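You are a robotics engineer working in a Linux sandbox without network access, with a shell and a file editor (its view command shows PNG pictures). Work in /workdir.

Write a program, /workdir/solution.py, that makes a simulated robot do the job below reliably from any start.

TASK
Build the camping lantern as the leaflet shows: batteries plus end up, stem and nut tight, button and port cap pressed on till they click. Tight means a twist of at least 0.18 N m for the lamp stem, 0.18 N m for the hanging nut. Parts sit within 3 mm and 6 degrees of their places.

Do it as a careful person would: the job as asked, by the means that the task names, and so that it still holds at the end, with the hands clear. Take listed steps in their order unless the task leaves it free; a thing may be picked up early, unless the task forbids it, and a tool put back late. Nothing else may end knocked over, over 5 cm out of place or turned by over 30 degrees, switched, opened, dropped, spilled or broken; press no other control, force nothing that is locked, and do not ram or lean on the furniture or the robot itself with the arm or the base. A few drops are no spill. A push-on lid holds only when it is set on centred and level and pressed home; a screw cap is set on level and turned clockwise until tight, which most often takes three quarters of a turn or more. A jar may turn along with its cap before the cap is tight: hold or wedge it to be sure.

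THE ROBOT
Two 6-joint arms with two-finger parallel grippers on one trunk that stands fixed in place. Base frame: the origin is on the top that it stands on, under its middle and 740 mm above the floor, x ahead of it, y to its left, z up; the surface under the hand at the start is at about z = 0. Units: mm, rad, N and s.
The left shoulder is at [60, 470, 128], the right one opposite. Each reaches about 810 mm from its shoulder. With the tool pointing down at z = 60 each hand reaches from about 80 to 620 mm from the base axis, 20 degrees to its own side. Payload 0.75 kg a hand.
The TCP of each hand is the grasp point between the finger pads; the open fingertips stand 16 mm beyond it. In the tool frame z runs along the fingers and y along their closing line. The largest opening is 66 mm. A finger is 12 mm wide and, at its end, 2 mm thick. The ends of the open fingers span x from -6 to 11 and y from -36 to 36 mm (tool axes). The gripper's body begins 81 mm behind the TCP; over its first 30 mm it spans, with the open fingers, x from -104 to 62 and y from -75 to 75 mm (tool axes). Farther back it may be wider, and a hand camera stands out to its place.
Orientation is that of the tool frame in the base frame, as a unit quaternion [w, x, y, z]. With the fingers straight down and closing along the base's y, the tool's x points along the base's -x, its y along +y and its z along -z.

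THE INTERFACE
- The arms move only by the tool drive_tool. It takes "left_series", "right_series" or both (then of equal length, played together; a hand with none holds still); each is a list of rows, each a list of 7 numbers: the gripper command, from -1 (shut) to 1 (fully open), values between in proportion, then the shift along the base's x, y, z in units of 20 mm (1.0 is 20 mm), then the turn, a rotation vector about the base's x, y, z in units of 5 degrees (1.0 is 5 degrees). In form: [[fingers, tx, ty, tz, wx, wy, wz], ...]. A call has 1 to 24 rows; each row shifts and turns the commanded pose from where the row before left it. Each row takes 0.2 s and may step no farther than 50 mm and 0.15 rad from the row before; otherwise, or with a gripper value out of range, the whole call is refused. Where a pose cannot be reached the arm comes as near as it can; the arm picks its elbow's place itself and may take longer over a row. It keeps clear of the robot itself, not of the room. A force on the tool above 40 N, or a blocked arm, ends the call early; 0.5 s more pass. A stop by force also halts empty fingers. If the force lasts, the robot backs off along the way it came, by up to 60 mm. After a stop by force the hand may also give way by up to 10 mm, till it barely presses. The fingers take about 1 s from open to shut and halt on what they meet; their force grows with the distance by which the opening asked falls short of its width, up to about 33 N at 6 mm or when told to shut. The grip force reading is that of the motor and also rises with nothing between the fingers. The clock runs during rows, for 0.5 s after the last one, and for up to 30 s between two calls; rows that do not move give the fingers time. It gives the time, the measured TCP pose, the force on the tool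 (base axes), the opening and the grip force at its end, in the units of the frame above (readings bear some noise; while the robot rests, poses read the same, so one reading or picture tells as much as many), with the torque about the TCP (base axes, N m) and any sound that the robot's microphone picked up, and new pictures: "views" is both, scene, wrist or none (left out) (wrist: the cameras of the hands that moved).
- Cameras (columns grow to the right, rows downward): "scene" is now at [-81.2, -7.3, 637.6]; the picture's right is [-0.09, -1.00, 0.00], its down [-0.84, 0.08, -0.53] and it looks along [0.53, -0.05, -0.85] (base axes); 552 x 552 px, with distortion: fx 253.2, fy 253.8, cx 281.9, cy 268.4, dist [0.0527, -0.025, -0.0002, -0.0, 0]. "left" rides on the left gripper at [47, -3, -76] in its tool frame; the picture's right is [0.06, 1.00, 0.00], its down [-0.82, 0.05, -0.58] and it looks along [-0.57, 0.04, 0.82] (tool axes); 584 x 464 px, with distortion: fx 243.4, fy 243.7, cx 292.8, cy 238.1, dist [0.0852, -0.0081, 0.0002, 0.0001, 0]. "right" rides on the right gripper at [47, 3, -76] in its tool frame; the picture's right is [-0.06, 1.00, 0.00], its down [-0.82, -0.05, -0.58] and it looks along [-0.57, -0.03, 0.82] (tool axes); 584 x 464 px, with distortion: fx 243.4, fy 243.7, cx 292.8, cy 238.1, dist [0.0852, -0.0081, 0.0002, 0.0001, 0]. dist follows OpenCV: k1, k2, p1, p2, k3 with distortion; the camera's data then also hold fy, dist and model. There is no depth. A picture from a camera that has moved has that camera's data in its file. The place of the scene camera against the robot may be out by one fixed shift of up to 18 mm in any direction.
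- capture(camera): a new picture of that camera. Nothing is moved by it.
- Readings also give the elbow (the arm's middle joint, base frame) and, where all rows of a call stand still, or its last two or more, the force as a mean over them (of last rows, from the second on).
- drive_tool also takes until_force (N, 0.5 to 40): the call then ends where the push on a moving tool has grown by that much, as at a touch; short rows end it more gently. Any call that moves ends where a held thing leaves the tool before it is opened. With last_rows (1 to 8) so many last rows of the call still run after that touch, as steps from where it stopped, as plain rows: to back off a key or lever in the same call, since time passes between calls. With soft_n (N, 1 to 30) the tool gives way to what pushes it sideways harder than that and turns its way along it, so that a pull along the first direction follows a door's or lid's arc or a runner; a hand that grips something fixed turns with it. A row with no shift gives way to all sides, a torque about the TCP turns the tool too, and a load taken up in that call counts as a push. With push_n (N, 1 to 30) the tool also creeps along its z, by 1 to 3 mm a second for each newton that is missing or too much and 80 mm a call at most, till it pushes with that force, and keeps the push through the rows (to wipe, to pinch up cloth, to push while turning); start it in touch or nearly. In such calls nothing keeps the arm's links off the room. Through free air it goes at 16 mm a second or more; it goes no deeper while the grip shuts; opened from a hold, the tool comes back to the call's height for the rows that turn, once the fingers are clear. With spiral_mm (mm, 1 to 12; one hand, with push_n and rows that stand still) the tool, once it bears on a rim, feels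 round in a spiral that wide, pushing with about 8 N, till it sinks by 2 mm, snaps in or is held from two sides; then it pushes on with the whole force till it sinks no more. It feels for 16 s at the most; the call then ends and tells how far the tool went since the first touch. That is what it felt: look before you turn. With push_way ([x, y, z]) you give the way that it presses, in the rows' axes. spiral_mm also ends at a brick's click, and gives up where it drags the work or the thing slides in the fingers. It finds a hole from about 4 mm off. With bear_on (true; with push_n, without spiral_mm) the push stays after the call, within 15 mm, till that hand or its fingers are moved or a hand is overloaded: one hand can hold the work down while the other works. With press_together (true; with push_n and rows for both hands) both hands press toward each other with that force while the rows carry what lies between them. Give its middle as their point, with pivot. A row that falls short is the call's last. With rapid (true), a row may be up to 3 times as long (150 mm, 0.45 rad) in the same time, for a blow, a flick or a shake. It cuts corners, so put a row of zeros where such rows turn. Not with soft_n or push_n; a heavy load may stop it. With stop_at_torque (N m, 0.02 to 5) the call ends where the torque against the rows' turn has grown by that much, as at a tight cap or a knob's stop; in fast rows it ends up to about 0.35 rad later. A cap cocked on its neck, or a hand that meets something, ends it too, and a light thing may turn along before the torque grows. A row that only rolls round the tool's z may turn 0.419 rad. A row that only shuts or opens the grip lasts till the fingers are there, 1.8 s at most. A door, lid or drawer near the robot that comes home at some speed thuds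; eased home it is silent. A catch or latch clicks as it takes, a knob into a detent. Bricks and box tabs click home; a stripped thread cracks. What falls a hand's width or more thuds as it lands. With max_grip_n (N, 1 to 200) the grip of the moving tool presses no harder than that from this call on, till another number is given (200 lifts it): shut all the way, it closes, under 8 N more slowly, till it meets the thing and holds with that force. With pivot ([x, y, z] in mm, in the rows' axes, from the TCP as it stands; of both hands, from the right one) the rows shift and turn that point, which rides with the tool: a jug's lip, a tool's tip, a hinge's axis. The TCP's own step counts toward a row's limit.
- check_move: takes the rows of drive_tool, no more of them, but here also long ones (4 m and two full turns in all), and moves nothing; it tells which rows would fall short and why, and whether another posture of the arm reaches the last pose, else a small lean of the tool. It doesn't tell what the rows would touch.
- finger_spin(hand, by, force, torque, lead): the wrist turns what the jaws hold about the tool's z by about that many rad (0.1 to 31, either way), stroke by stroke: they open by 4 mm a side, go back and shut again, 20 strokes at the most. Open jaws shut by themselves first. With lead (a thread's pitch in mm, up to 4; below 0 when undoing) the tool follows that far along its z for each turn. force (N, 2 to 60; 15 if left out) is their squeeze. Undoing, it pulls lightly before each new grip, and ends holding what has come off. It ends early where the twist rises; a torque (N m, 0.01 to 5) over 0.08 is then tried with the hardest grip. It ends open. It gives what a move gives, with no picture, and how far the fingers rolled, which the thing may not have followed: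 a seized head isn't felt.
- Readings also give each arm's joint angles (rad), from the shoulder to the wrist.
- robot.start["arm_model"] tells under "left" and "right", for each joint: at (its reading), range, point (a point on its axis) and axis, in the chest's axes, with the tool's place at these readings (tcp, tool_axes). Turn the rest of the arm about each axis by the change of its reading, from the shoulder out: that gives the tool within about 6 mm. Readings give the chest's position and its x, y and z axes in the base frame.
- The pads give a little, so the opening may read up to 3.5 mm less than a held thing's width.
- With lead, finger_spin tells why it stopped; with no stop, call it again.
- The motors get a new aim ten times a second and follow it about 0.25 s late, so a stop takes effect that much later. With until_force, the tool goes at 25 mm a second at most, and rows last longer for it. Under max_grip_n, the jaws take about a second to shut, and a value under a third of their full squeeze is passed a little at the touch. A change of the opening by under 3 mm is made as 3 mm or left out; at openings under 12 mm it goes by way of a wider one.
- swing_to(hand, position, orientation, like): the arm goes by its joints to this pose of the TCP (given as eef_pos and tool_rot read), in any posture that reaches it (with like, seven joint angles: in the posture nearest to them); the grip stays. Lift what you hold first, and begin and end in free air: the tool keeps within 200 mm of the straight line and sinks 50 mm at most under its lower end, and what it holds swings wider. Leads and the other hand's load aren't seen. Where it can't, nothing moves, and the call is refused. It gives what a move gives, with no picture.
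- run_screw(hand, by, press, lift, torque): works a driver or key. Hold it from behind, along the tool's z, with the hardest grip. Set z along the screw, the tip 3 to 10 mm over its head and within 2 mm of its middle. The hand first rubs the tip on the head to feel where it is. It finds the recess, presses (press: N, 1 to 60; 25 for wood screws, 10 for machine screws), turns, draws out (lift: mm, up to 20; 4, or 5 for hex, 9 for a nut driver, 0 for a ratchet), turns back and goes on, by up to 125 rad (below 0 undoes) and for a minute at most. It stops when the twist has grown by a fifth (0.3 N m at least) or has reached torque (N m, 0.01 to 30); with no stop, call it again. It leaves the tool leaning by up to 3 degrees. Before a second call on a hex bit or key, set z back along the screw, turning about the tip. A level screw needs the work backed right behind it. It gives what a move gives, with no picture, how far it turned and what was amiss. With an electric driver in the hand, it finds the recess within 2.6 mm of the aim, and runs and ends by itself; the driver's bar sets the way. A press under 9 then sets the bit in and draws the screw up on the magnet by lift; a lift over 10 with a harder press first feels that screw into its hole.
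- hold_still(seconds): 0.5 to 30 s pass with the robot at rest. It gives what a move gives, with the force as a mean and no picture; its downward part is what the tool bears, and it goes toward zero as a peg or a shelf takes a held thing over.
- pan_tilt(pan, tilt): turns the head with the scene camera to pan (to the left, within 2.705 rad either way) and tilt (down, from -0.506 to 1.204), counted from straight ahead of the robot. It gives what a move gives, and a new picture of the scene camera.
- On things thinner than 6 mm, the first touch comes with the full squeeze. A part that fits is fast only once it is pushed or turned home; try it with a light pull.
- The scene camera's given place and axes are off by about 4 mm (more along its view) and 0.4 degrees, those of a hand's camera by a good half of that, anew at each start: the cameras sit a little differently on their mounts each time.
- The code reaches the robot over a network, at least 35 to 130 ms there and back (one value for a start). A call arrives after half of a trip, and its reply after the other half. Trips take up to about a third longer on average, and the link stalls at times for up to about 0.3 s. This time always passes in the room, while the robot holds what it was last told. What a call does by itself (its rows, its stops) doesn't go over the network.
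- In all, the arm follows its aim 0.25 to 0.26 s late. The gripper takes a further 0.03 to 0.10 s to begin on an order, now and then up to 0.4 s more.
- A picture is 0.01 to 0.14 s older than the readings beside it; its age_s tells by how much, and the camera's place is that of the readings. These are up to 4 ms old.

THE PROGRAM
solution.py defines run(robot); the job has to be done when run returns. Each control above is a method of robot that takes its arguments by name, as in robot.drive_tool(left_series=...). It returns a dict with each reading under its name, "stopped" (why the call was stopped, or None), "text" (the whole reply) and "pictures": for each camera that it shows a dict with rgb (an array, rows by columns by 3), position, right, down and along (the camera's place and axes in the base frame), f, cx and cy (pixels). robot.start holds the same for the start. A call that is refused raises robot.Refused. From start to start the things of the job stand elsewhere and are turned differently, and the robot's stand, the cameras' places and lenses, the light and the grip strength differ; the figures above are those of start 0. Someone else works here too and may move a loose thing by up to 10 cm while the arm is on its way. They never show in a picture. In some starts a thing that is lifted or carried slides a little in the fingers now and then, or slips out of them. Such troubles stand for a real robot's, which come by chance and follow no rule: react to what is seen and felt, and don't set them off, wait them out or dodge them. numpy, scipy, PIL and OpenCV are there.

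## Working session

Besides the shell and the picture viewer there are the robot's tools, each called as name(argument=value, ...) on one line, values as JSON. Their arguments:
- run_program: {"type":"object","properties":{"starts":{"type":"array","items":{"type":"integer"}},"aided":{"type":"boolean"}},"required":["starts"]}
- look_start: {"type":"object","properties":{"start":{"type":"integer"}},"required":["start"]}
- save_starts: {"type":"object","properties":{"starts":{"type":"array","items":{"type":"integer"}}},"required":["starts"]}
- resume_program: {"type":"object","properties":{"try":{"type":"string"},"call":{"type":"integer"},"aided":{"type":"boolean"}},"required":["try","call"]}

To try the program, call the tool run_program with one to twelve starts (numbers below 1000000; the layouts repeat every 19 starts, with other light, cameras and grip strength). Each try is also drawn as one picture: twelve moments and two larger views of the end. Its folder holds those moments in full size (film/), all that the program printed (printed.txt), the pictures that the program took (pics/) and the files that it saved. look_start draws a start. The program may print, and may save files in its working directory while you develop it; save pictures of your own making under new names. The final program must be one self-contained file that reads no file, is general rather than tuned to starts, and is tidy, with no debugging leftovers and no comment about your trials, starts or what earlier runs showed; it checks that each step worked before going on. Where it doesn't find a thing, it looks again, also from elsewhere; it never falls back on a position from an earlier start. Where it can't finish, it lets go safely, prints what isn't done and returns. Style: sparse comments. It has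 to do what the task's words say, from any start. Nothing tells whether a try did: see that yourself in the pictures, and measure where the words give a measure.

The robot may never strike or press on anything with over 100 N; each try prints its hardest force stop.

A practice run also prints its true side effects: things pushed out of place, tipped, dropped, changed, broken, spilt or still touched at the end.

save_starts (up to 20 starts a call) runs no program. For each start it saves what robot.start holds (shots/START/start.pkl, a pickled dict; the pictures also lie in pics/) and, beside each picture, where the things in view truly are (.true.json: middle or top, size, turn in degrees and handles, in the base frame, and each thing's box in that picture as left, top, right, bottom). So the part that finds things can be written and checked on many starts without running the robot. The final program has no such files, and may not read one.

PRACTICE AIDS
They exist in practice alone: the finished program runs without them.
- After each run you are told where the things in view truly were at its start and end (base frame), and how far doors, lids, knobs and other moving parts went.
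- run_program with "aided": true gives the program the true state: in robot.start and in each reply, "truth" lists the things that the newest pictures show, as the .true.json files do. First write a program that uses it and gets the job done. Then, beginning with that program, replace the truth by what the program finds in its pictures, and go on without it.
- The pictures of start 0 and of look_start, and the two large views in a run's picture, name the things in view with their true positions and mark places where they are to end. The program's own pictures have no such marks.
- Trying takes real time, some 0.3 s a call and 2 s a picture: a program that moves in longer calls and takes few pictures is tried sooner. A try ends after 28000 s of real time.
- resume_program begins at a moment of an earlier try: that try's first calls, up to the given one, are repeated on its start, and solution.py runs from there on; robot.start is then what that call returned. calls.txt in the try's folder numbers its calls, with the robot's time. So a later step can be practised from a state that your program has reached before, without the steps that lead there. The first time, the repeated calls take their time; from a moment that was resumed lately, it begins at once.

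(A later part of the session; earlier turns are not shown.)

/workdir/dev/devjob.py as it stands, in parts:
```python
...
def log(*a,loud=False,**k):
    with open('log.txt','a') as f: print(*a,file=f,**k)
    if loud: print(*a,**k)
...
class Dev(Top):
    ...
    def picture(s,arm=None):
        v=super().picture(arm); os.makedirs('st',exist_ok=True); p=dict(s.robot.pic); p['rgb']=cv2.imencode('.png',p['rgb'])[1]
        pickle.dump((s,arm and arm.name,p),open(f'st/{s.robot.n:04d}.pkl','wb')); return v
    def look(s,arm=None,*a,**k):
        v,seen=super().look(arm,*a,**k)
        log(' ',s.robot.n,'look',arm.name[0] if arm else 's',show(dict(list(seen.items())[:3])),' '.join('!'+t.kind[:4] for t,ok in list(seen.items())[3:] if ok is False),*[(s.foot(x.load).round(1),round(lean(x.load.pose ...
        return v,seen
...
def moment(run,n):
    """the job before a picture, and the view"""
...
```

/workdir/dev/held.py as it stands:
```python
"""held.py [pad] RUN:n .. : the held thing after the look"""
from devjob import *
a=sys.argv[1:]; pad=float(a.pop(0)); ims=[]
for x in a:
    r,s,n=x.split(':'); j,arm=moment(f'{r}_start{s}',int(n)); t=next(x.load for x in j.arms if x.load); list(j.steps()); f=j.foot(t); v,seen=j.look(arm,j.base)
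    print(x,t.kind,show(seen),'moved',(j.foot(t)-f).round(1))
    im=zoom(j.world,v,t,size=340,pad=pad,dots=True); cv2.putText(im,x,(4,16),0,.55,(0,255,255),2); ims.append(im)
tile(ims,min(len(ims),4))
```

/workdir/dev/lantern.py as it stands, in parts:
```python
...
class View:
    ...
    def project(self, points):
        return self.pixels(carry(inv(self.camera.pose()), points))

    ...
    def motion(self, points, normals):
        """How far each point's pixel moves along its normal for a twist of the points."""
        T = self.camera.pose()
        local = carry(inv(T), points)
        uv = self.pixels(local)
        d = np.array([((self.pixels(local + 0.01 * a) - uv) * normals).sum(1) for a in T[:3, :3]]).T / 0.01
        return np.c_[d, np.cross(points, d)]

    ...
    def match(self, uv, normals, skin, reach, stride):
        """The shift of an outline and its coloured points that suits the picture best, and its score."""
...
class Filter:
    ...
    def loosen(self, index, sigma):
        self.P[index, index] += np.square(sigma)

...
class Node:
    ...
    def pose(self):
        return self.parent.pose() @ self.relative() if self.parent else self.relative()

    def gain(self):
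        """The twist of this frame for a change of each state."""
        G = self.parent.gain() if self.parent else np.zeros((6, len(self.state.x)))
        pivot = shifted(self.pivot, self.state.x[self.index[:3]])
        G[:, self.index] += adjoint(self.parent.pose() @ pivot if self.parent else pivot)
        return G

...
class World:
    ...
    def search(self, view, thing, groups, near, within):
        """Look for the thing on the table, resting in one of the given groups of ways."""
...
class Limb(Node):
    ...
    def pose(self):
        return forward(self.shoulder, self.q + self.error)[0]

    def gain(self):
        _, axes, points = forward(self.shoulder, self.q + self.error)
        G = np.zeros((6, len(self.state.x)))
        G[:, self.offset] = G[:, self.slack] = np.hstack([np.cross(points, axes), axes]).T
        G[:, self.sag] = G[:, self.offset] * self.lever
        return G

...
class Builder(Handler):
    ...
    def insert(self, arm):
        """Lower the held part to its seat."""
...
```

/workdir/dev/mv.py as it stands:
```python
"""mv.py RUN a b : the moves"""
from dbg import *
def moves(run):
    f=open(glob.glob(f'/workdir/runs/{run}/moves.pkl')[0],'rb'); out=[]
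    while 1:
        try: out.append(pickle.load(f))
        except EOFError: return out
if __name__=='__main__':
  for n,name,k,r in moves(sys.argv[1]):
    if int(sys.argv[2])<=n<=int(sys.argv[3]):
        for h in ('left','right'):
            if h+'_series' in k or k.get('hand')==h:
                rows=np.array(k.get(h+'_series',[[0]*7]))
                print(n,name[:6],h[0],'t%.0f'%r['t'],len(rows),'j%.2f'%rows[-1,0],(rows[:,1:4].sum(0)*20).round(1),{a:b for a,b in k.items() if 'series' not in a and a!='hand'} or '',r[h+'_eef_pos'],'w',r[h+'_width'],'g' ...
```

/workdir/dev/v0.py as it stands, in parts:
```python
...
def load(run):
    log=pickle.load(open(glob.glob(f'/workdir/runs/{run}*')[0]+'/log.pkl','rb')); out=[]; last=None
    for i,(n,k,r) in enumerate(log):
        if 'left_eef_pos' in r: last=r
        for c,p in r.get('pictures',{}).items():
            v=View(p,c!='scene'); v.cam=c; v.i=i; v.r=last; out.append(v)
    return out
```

View /workdir/v/z.png

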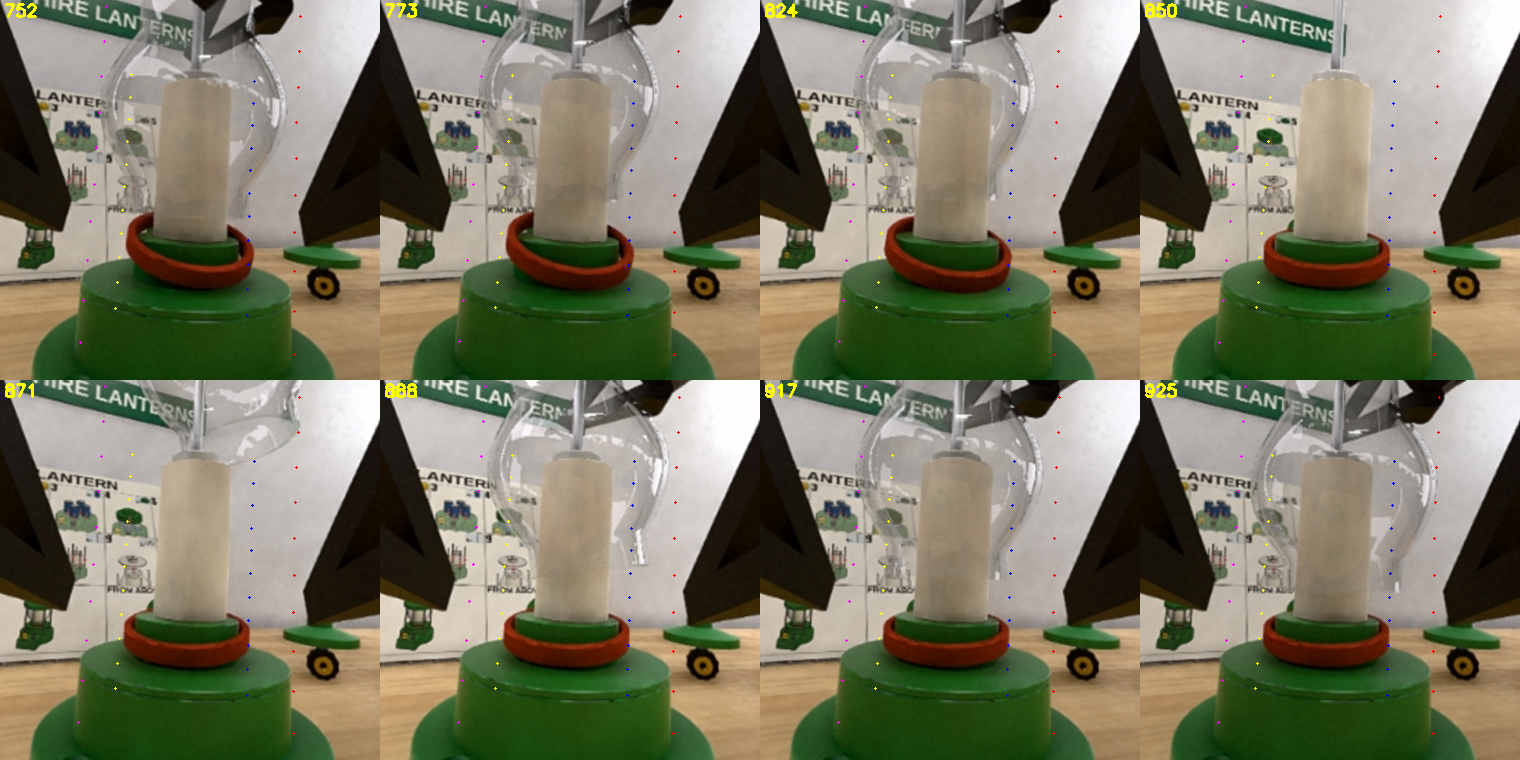

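```bash
cd /workdir/dev; cat > /tmp/looks.py <<'E'
import sys,glob,re
for R in sys.argv[1].split(','):
  for r in sorted(glob.glob('/workdir/runs/%s_*'%R)):
    on=0; ns=[]
    for l in open(r+'/log.txt',errors='ignore'):
        if m:=re.match(r'(\d+) pick (\w) (\w+) \S+ (\S+) w',l):
            on=m[3]==sys.argv[2]
            if on: ns=[]
        if on and (m:=re.search(r'(\d+) look ([lr]) ',l)): ns.append(int(m[1]))
    if len(ns)>int(sys.argv[3]): print('%s:%s:%d'%(R,r.split('start')[-1],ns[int(sys.argv[3])]))
E
python held.py 1.2 $(python /tmp/looks.py 045 reflector 1 | sed -n 2,11p) 041:35:1105 041:58:1090
```

```text
045:115:1285 reflector stem:0.84 refl:0.78 moved [ 0.2 -0.2 -1.1]
045:116:1325 reflector stem:0.74 refl:0.76 butt:0.90 moved [-0.2 -0.2 -0.4]
045:117:1166 reflector stem:0.92 refl:0.69 moved [-0.7  0.4  0.6]
045:118:1247 reflector stem:0.96 refl:0.71 moved [-0.1  0.1 -1. ]
045:119:1195 reflector cove:0.78 stem:0.68 refl:0.75 seal:0.71 moved [-2.   1.3  0.5]
045:120:1195 reflector stem:0.79 refl:0.69 !seal:0.00 !nut:0.00 moved [-2.  -4.5 -7.9]
045:121:1288 reflector base:0.83 stem:0.83 refl:0.75 moved [-1.4  0.7 -0.2]
045:122:1400 reflector stem:0.96 refl:0.77 moved [ 0.3 -0.  -0.6]
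045:123:1135 reflector rack:0.84 stem:0.93 refl:0.85 moved [ 0.4 -0.3 -0.1]
045:124:1228 reflector stem:0.96 refl:0.69 moved [-0.3 -0.4  2.6]
041:35:1105 reflector stem:0.97 refl:0.56 moved [ 0.1 -0.1 -1.8]
041:58:1090 reflector stem:0.87 !refl:0.00 moved [-0.  0. -0.]
```

View /workdir/v/z.png

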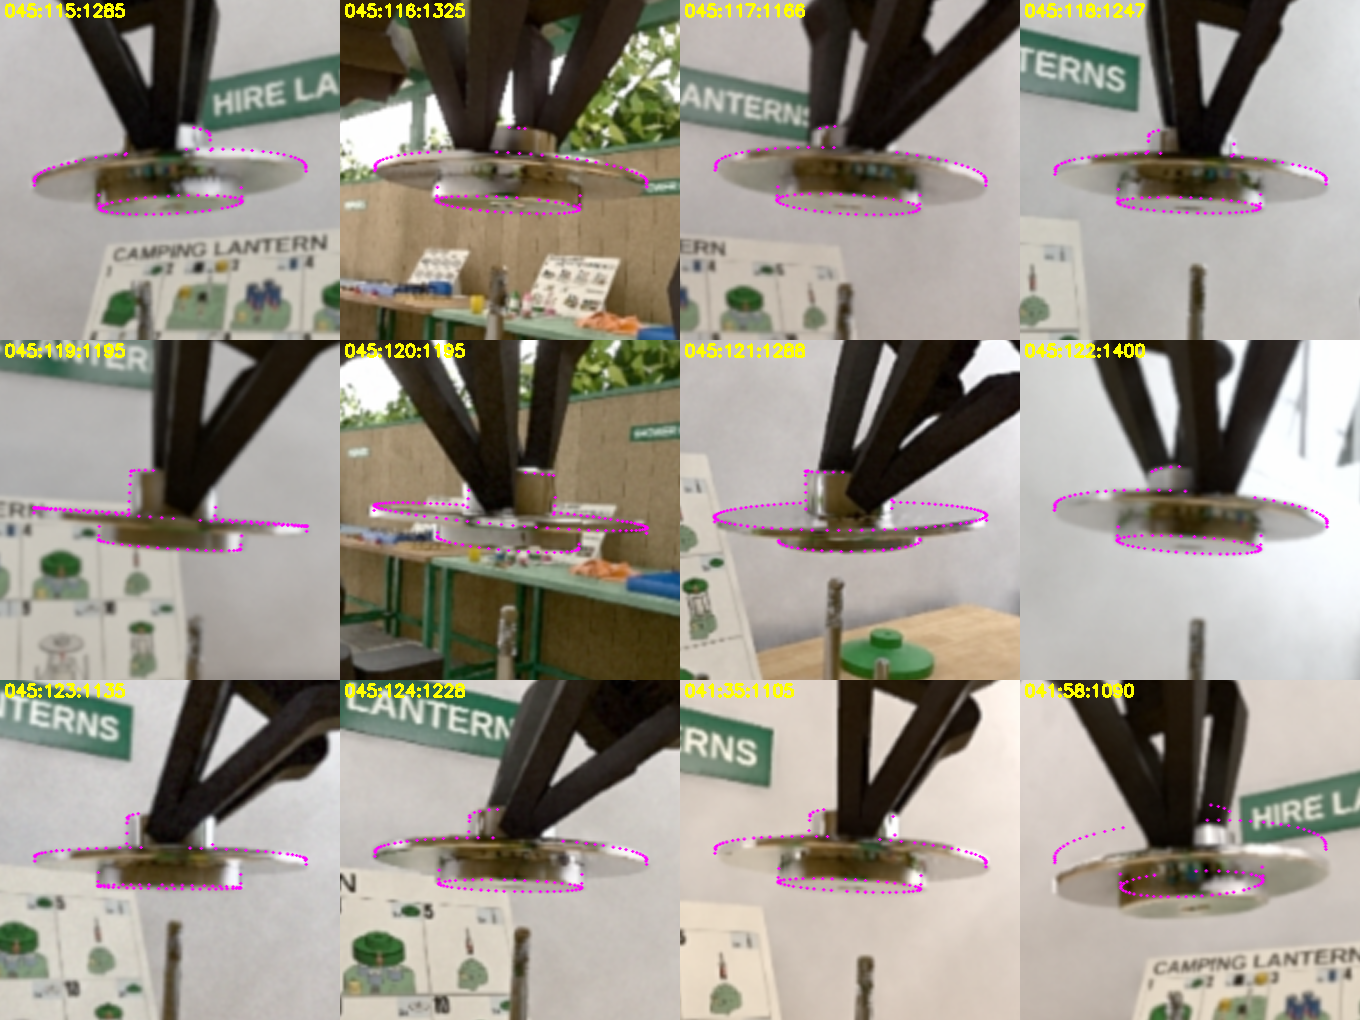

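```bash
cd /workdir/dev; cat > /tmp/y6.py <<'E'
import sys; sys.path.insert(0,'/workdir/dev')
from devjob import *
for run in sys.argv[1:]:
    last={}; o=[]
    for f in sorted(glob.glob(f'/workdir/runs/{run}/st/*.pkl')):
        n=int(f[-8:-4]); j,arm=moment(run,n)
        if not arm: continue
        q0=last.get(arm.name); last[arm.name]=arm.q
        if q0 is None or norm(q0-arm.q)<.5 or norm((arm.at-j.base.at)[:2])>200 or n<100: continue
        v=j.picture(arm); p=arm.camera.at+190*arm.camera.pose()[:3,2]; uv=v.project(p[None])
        J=np.vstack([v.motion(p[None],np.array([d])) for d in ((1.,0),(0,1.))])@(arm.camera.gain()-j.base.gain()); S=J@j.world.state.P@J.T
        j.world.state.loosen(arm.slack,5*SLACK); v,seen=j.look(arm,j.base)
        if any(ok for t,ok in seen.items() if t.kind in('base','cover','hood') and not t.held):
            d=(v.project(p[None])-uv)[0]; m=np.sqrt(d@inv(S)@d); o.append(m)
            if m>3: print(run[-3:],n,arm.name[0],'mm',(d*190/243).round(1),'m %.1f'%m,(arm.q/DEG).round(),'off',(j.world.state.x[arm.offset]/DEG).round(1),'sag',(j.world.state.x[arm.sag]/DEG).round(1)[1:5],arm.load and arm.load.kind)
    print(run,len(o),np.percentile(o,[50,90,100]).round(1))
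E
python /tmp/y6.py 045_start120 045_start119 045_start114 045_start115 > /tmp/o0 2>&1 & python /tmp/y6.py 041_start58 045_start124 045_start122 045_start116 > /tmp/o1 2>&1; wait; cat /tmp/o0 /tmp/o1 | sed 's/  */ /g' | cut -c1-150
```

```text
120 1349 l mm [ 7.8 24.9] m 8.6 [-75. -19. 120. -3. 28. 1.] off [-0.4 0.6 0.1 2.7 2. -0.2] sag [ 0.1 -0.4 -0.3 -0.7] None
045_start120 50 [0.5 0.9 8.6]
045_start119 44 [0.5 1. 1.8]
045_start114 42 [0.5 1.2 1.8]
045_start115 36 [0.4 1. 1.4]
t58 1232 r mm [-21.6 2.4] m 6.8 [ 60. -2. 104. 58. 39. -67.] off [ 0.6 -0. 0.7 -1.9 0.3 -2.9] sag [-0. -0.4 0. 0.3] nut
041_start58 45 [0.4 0.8 6.8]
045_start124 45 [0.5 1.2 1.9]
122 1317 l mm [ 2.1 -10.5] m 3.4 [-97. -9. 115. 48. 42. -64.] off [ 0.5 -0. -0.1 -0.8 -0.6 -2. ] sag [ 0.2 -0.1 -0.3 0.1] None
045_start122 54 [0.5 0.9 3.4]
045_start116 51 [0.5 0.7 1.1]
```

```bash
cd /workdir/dev; cat > /tmp/y7.py <<'E'
import sys; sys.path.insert(0,'/workdir/dev')
from devjob import *
from mv import moves
for run,n in (('045_start119',1318),('045_start123',1250),('045_start120',1195),('045_start120',1245),('041_start58',1090)):
    j,arm=moment(run,n); r=[m for m in moves(run) if m[0]<n][-1][3]; st=j.world.state
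    for a in j.arms: print(run,n,a.name,(a.q/DEG).round(),np.degrees(r[a.name+'_joint angles']).round(),'off',(st.x[a.offset]/DEG).round(1),'sd',(np.sqrt(np.diag(st.P)[a.offset])/DEG).round(2),'sag',(st.x[a.sag]/DEG).round(1)[1:5],a.lever.round(2)[1:5],'cam',st.x[a.camera.index][:3].round(1),(st.x[a.camera.index][3:]/DEG).round(1))
for run,name in (('045_start119',1),('045_start120',0),('045_start120',1),('041_start58',0),('041_start58',1)):
  print(run,name); last=None
  for f in sorted(glob.glob(f'/workdir/runs/{run}/st/*.pkl')):
    j=pickle.load(open(f,'rb'))[0]; a=j.arms[name]; st=j.world.state; p=np.r_[st.x[a.offset],st.x[a.sag][1:5]]/DEG
    if last is None or abs(p-last).max()>.5: print('  ',f[-8:-4],p.round(1)); last=p
E
python /tmp/y7.py | sed 's/  */ /g'
```

```text
045_start119 1318 left [-94. 9. 81. 41. 91. -85.] [ 94. 9. 0. 81. -41. 91. 85.] off [-0.4 -0.5 0.2 -0.4 -1.7 -2.5] sd [0.05 0.22 0.36 0.05 0.07 0.09] sag [ 0.2 0. -0.2 0.3] [ 1.34 0.99 -0.22 -0. ] cam [-2.4 0.5 6.7] [ 0.1 0.4 -0.1]
045_start119 1318 right [ 53. 13. 99. 92. 53. -109.] [ 53. 13. 0. 99. 92. 53. -109.] off [-1.1 -0.3 0.1 1.5 1.3 -0.5] sd [0.05 0.25 0.29 0.06 0.07 0.1 ] sag [ 0.2 -0.2 0.3 0.2] [ 1.54 1.11 -0.24 -0.11] cam [-2.6 2.1 1.4] [-0.1 0.1 -0.1]
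045_start123 1250 left [-93. 7. 83. 40. 89. -85.] [ 93. 8. 0. 83. -40. 89. 85.] off [-0.4 0.3 -0.3 0. -0.7 -3.1] sd [0.05 0.18 0.35 0.05 0.07 0.1 ] sag [ 0. 0. -0.9 -0.5] [ 1.33 1. -0.21 0. ] cam [ 1.7 -0.3 2.1] [-0.2 0.3 -0.2]
045_start123 1250 right [ 52. 14. 99. 95. 54. -113.] [ 52. 14. 0. 100. 96. 55. -115.] off [-0.2 0.1 -0.3 -0.4 0.4 2.1] sd [0.04 0.26 0.27 0.06 0.07 0.1 ] sag [0.2 0.1 0.3 0.1] [ 1.54 1.11 -0.25 -0.12] cam [ 3. 1.1 -6. ] [0.2 0. 0.2]
045_start120 1195 left [-46. 15. 79. -53. 85. 93.] [ 46. 15. 0. 79. 53. 85. -93.] off [-0.4 0.6 0.2 2.7 2. -0.2] sd [0.05 0.21 0.38 0.06 0.08 0.1 ] sag [ 0.1 -0.4 -0.6 -0.6] [ 1.46 1.01 0.26 -0.01] cam [2.2 0.6 1.9] [-0.1 0.2 0.2]
045_start120 1195 right [ 70. 17. 58. 10. 98. 143.] [ 70. 18. 0. 58. 10. 98. 143.] off [ 1.7 0.4 -0.4 -3.3 -0.5 -3.5] sd [0.05 0.21 0.28 0.05 0.07 0.1 ] sag [ 0. -0.1 0. 0.3] [ 1.5 1.01 -0.05 0.04] cam [ 0.4 2. -2.1] [0. 0. 0.]
045_start120 1245 left [-108. -4. 103. 48. 69. -86.] [108. -4. 0. 103. -48. 69. 86.] off [-0.4 0.6 0.2 2.7 2. -0.2] sd [0.05 0.21 0.38 0.06 0.07 0.1 ] sag [ 0.1 -0.4 -0.2 -0.5] [ 1.19 1.07 -0.23 0.03] cam [2.2 0.6 1.9] [-0.1 0.2 0.2]
045_start120 1245 right [72. 19. 53. 5. 99. -3.] [72. 19. 0. 52. 5. 99. -3.] off [ 1.7 0.3 -0.4 -3.3 -0.5 -3.5] sd [0.05 0.2 0.28 0.05 0.07 0.1 ] sag [0. 0. 0. 0.2] [ 1.51 1. -0.03 0.06] cam [ 0.4 2. -2.1] [0. 0. 0.]
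041_start58 1090 left [-74. 24. 46. 1. 99. 0.] [74. 25. 0. 46. -1. 99. -0.] off [ 0. -0.2 0.9 -0.5 -0.2 -0.8] sd [0.05 0.2 0.3 0.05 0.07 0.1 ] sag [ 0.1 -0.5 -0.9 0.1] [ 1.6 1. -0. 0.06] cam [ 3.1 -1.8 -3.3] [0.1 0.1 0. ]
041_start58 1090 right [105. -2. 112. -63. 65. 103.] [105. -2. 0. 112. -63. 65. 103.] off [ 0.7 -0.1 0.8 -1.9 0.4 -2.9] sd [0.05 0.26 0.35 0.06 0.08 0.1 ] sag [ 0.1 -0.5 -0.2 0.3] [ 1.18 1.02 0.25 -0.05] cam [-0.6 1.5 -3.7] [-0. -0.1 0.2]
045_start119 1
 0007 [0. 0. 0. 0. 0. 0. 0. 0. 0. 0.]
 0024 [-1.1 0.5 -1.2 1.6 2.1 -0.9 0.1 -0.2 0. 0.1]
 0029 [-1. -0.5 0.5 1.7 1.2 -0.6 0.1 -0.1 0. -0. ]
 0056 [-1. 0.1 0.1 1.6 1.5 -0.4 -0.1 -0.3 0. 0. ]
 0300 [-1.2 -0.3 0.3 1.7 1.3 -0.7 0.2 -0.4 -0.2 0.6]
 0837 [-1.1 -0.4 0.2 1.5 1.3 -0.5 0.2 -0.2 0.4 0.3]
045_start120 0
 0007 [0. 0. 0. 0. 0. 0. 0. 0. 0. 0.]
 0013 [ 0.5 0.1 0.4 1.8 1.4 1.3 0. 0.1 -0. 0.1]
 0020 [ 0.2 0.3 -0.2 1.7 1.8 1.3 0.1 -0. -0. 0.1]
 0030 [ 0.1 0.6 -0.7 1.7 2. 1.2 0.2 -0.1 -0. 0.1]
 0050 [-0. 1. -1.4 1.8 2.7 0.9 0.2 -0.2 -0. -0. ]
 0058 [-0.1 0.5 -0.5 1.8 2.4 0.8 0.1 -0.2 -0. -0.1]
 0100 [-0.4 0.3 0.1 2.3 2. -0. 0. -0.1 -0.5 -0. ]
 0977 [-0.4 0.6 0.1 2.6 2. -0.2 0. -0.4 -0.6 -0.6]
 1197 [-0.4 0.6 0.2 2.7 2. -0.2 0.1 -0.4 0.1 -0.5]
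 1249 [-0.4 0.6 0.2 2.7 2. -0.2 0.1 -0.4 -0.4 -0.6]
045_start120 1
 0007 [0. 0. 0. 0. 0. 0. 0. 0. 0. 0.]
 0017 [ 1.5 0.8 -1.2 -3.3 -0.1 -3. 0.2 -0.2 0. 0. ]
 0045 [ 1.4 0.4 -0.5 -3.1 -0.2 -3.2 0.1 -0.2 0. -0. ]
 0066 [ 1.8 1. -0.6 -3.2 -0.2 -3.3 -0.2 -0.2 -0.2 0. ]
 0112 [ 1.9 0.5 -0.2 -3.3 -0.3 -3.4 -0. -0.3 -0.2 0.1]
 0294 [ 1.7 0.5 -0.5 -3.3 -0.4 -3.7 -0. -0. 0.3 0.3]
041_start58 0
 0007 [0. 0. 0. 0. 0. 0. 0. 0. 0. 0.]
 0012 [ 0.5 1.3 -1.8 -0.5 0.5 -0. 0.3 -0.3 -0. 0. ]
 0018 [ 0.6 0.9 -1.1 -0.4 0.3 0.3 0.2 -0.2 -0. -0. ]
 0034 [-0.1 0.6 0.1 -0.5 -0. -1.1 -0.3 0. -0. 0.3]
 0053 [-0.1 0.6 0.9 -0.6 -0.3 -0.9 -0.5 0. 0. 0.3]
 0164 [ 0. -0. 1. -0.7 -0.3 -0.5 -0.2 -0.1 0. 0.5]
 0183 [-0. 0.3 0.7 -0.7 -0. -0.6 -0.2 -0.2 0. 1. ]
 0192 [-0. 0.2 1.2 -0.7 0. -0.6 -0.2 -0.7 -0. 1.2]
 0514 [ 0. -0.1 0.9 -0.6 -0.2 -0.7 0. -0.4 -0.2 0.6]
 0584 [ 0. -0. 0.9 -0.6 -0.3 -0.7 -0. -0.3 -0.7 0.1]
041_start58 1
 0007 [0. 0. 0. 0. 0. 0. 0. 0. 0. 0.]
 0023 [ 0.3 -0.2 0.6 -2.2 0. -2.5 -0. 0.1 0. -0. ]
 0026 [-0. -0.2 0.6 -1.9 0.2 -3. -0. 0.1 0. 0. ]
 0034 [ 0.7 -0.1 0.5 -1.9 0.3 -3. -0.1 0.1 0. 0. ]
 0053 [ 0.9 0.5 0.2 -1.9 0.6 -2.6 -0.1 -0.4 -0.3 -0.2]
 0588 [ 0.7 -0. 0.6 -1.9 0.4 -3. -0. -0.3 -0.4 -0.2]
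 0864 [ 0.7 -0.1 0.8 -1.9 0.4 -2.9 0.1 -0.5 -0.2 0.3]
```

```bash
cd /workdir && ls && wc -l src/*.py dev/lantern.py solution.py && cat solution.py && cat build.py
```

```text
build.py
dev
pics
runs
shots
solution.py
src
start0
v
   123 src/a_geom.py
   188 src/b_shapes.py
   156 src/c_vision.py
   366 src/d_world.py
   330 src/e_arm.py
   164 src/f_job.py
   320 src/g_skills.py
   417 src/h_build.py
    20 src/i_run.py
  2084 dev/lantern.py
    20 solution.py
  4188 total
import sys; sys.path.insert(0,'/workdir/dev')
from devjob import *
import re
ST=int(re.search(r'start(\d+)',os.getcwd())[1])
DROPS={}.get(ST,[])
SHOVES={}.get(ST,[])
_fetch=Dev.fetch
def fetch(j,t):
    if t.kind in SHOVES:
        SHOVES.remove(t.kind); j.shove(t if j.loose(t) else j.base); raise Trouble('test shove')
    _fetch(j,t)
    if t.kind in DROPS:
        DROPS.remove(t.kind); arm=t.parent; log(j.robot.n,'TEST DROP',t.kind,loud=True)
        if t.kind!='battery': arm.shift(Z*40); arm.shift(30*level(arm.q[0]+2.2))
        arm.opening=arm.width+5; arm.shift(Z*15+20*level(arm.q[0]+2.2)*(t.kind!='battery')); arm.set_jaws(66); arm.shift(Z*20); arm.held_width=0; raise Trouble('test drop')
Dev.fetch=fetch
def main(j):
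    lantern.Builder=lambda robot:j
    lantern.run(j.robot); log('END',j.robot.n,loud=True)
def run(robot): guarded(main,robot)
import glob
src=''.join(open(f).read() for f in sorted(glob.glob('/workdir/src/*.py'))).rstrip()+'\n'
open('/workdir/dev/lantern.py','w').write(src)
print(src.count('\n'),'lines')
```

```bash
cd /workdir && cat src/f_job.py
```

```text
# ---------------------------------------------------------------- looking

KINDS = ['leaflet', 'base', 'hood', 'cover', 'rack', 'stem', *['rod'] * 4, 'reflector', 'diffuser', *['battery'] * 4, 'seal',
         'nut', 'button', 'cap', 'globe']
TOPPLING = ['button', 'cap', 'battery', 'stem', 'diffuser', 'globe', 'rod', 'nut']
SLIDE = np.array([0.5, 0.1, 1, 0.005, 0.02, 0.01])


class Lookout:
    """The robot with its cameras, and what it knows of the table."""

    def __init__(self, robot):
        self.robot, self.world, self.pan, self.keep_out = robot, World(), None, KEEP_OUT[0]
        self.clicks, self.failures, self.chance = 0, 0, np.random.default_rng(0)
        self.arms = [Arm(self, name) for name in ('left', 'right')]
        self.scene = Camera(self.world.state, None, camera_frame(robot.start['pictures']['scene']),
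                            np.array([10, 10, 10, 0.5 * DEG, 0.5 * DEG, 0.5 * DEG]))
        self.things = [self.world.add(kind) for kind in KINDS]
        self.base, self.rack = self.one('base'), self.one('rack')
        for thing, place in zip(self.every('stem') + self.every('rod'), [(0, 0)] + SOCKETS):
            thing.put(self.rack, upright(*place, RACK_BOARD[5]), np.zeros(6))
            thing.found = True
        self.one('nut').tumbled = True

    def every(self, kind):
        return [t for t in self.things if t.kind == kind]

    def one(self, kind):
        return self.every(kind)[0]

    def other(self, arm):
        return self.arms[arm is self.arms[0]]

    def backdrop(self):
        """Points on the leaflet's stand and on the wall behind it."""
        leaflet = self.one('leaflet')
        T = upright(*leaflet.at, bearing(leaflet.pose()[:3, 0])) if leaflet.known else upright(480, 0)
        stand = grid(range(0, 181, 20), (-170, 170), range(5, 246, 20))
        wall = grid([215], range(-800, 800, 30), range(0, 450, 30))
        return carry(T, np.vstack([stand[stand[:, 2] < 10 + 1.4 * stand[:, 0]], wall]))

    def call(self, name, **arguments):
        try:
            reply = getattr(self.robot, name)(**arguments)
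        except self.robot.Refused as refusal:
            raise Trouble(f'{name} was refused: {refusal}') from None
        self.clicks += 'snap' in str(reply.get('heard'))
        if 'left_eef_pos' in reply:
            for arm in self.arms:
                arm.read(reply)
        for arm in self.arms:
            if arm.load and arm.width < 0.5 * arm.held_width:
                arm.held_width, arm.lag = 0, np.zeros(6)
                raise Trouble(f'the {arm.load.kind} slipped in the fingers')
        return reply

    def picture(self, arm=None):
        """A new view from an arm's camera or from the scene camera."""
        name = arm.name if arm else 'scene'
        view = View(self.call('capture', camera=name)['pictures'][name], arm.camera if arm else self.scene)
        for a in self.arms:
            a.mask(view)
        if not arm:
            for points in FIXTURES:
                view.cover(points, 3)
        return view

    def turn_head(self, pan):
        if pan != self.pan:
            T = camera_frame(self.call('pan_tilt', pan=pan, tilt=1.05)['pictures']['scene'])
            self.scene.local, self.scene.pivot, self.pan = T, frame(T[:3, 3]), pan
            self.world.state.loosen(self.scene.index, np.array([2, 2, 2, 0.2 * DEG, 0.2 * DEG, 0.2 * DEG]))

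    def park(self, arm):
        if apart(arm.pose(), arm.home)[0] > 40:
            arm.travel(arm.home)

    def look(self, arm=None, first=None):
        """Take a picture and follow every thing in it. Returns the view and, by thing, whether it was seen."""
        view, seen = self.picture(arm), {}
        if arm and arm.load:
            self.world.state.loosen(arm.load.index, SLIDE * (1 + 2 * (arm.load.kind == 'seal')))
            if arm.load.kind == 'rod' and not arm.load.lies:
                self.world.slide(view, arm.load)
        for thing in sorted(self.things, key=lambda t: (t.kind == 'globe', t is not first)):
            unsure = thing.fitted and thing.kind in ('globe', 'rod')
            if thing.known and not unsure and (not arm or norm(thing.middle - arm.camera.at) < 420):
                seen[thing] = self.world.fit(view, thing)
        return view, seen

    def find_rack(self, view, near, within):
        """The rack is told from the rods and stem that it still holds."""
        held = [t for t in self.things if t.parent is self.rack]
        self.rack.shape = rack_shape([tuple(t.local[:2, 3]) for t in held])
        found = self.world.search(view, self.rack, [standing('rack')], near, within)
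        self.rack.shape = SHAPES['rack']
        for thing in held:
            tilt = 0.015 * (thing.kind == 'rod')
            thing.put(self.rack, thing.local, np.array([1.5, 1.5, 0, tilt, tilt, 0]))
        return found

    def find_lantern(self, view, near, within):
        """The base is told together with what has been built on it."""
        built = [(t.shape, t.relative()[:3, 3]) for t in self.things if t.fitted and t.kind not in ('globe', 'rod', 'battery')]
        self.base.shape = joined([(SHAPES['base'], np.zeros(3))] + built)
        found = self.world.search(view, self.base, [standing('base')], near, within)
        self.base.shape = SHAPES['base']
        return found

    def find(self, view, thing, within=np.inf):
        near = thing.middle
        if thing is self.rack:
            return self.find_rack(view, near, within)
        if thing is self.base:
            return self.find_lantern(view, near, within)
        if thing.kind == 'rod':
            if view.camera is not self.scene:
                thing.found = bool(thing.parent and self.world.fit(view, thing)) or self.world.search_rod(view, thing)
            return thing.found
        may_lie = thing.kind in TOPPLING and (thing.tumbled or thing.lies)
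        found = self.world.search(view, thing, [standing(thing.kind)] + [lying(thing.kind)] * may_lie, near, within)
        thing.tumbled |= may_lie
        return found

    def follow(self, arm, thing):
        """Make sure that the hand camera sees the thing where it is thought to be."""
        self.world.state.loosen((thing.parent or thing).index, 2 * JOSTLE * (1, 1, 0, 0, 0, 0.3))
        view, seen = self.look(arm, thing)
        if not seen.get(thing):
            lost = thing.parent if thing.parent and not seen.get(thing.parent) else thing
            was, lost.found = lost.at, False
            if not self.find(view, lost, 170) or norm(lost.at - was) > 12 or lost.tumbled:
                raise Trouble(f'the {thing.kind} is not where it was')

    def glance(self):
        """Check the loose things with the scene camera, and look for those that have gone."""
        for thing in self.things:
            self.world.state.loosen(thing.index, 0.5 * JOSTLE * (not thing.parent))
        view, seen = self.look()
        for thing in self.things:
            if not thing.found:
                self.find(view, thing)
            elif not thing.parent and seen.get(thing) is False:
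                thing.found = False
                self.find(view, thing, 140)
                thing.found = True

    def survey(self):
        """Clear the arms away and look over the table, turning the head for whatever is missing."""
        for arm in sorted(self.arms, key=lambda arm: -arm.at[2]) * 2:
            with contextlib.suppress(NoWay):
                self.park(arm)
        for pan in (0, 0.45, -0.45):
            self.turn_head(pan)
            self.glance()
            if all(thing.found or thing.kind == 'rod' for thing in self.things):
                break

    def wake(self):
        for arm in self.arms:
            arm.fit_fingers(View(self.robot.start['pictures'][arm.name], arm.camera))
            arm.drive(arm.sweep(arm.q, arm.raised(arm.q, 270)))
```

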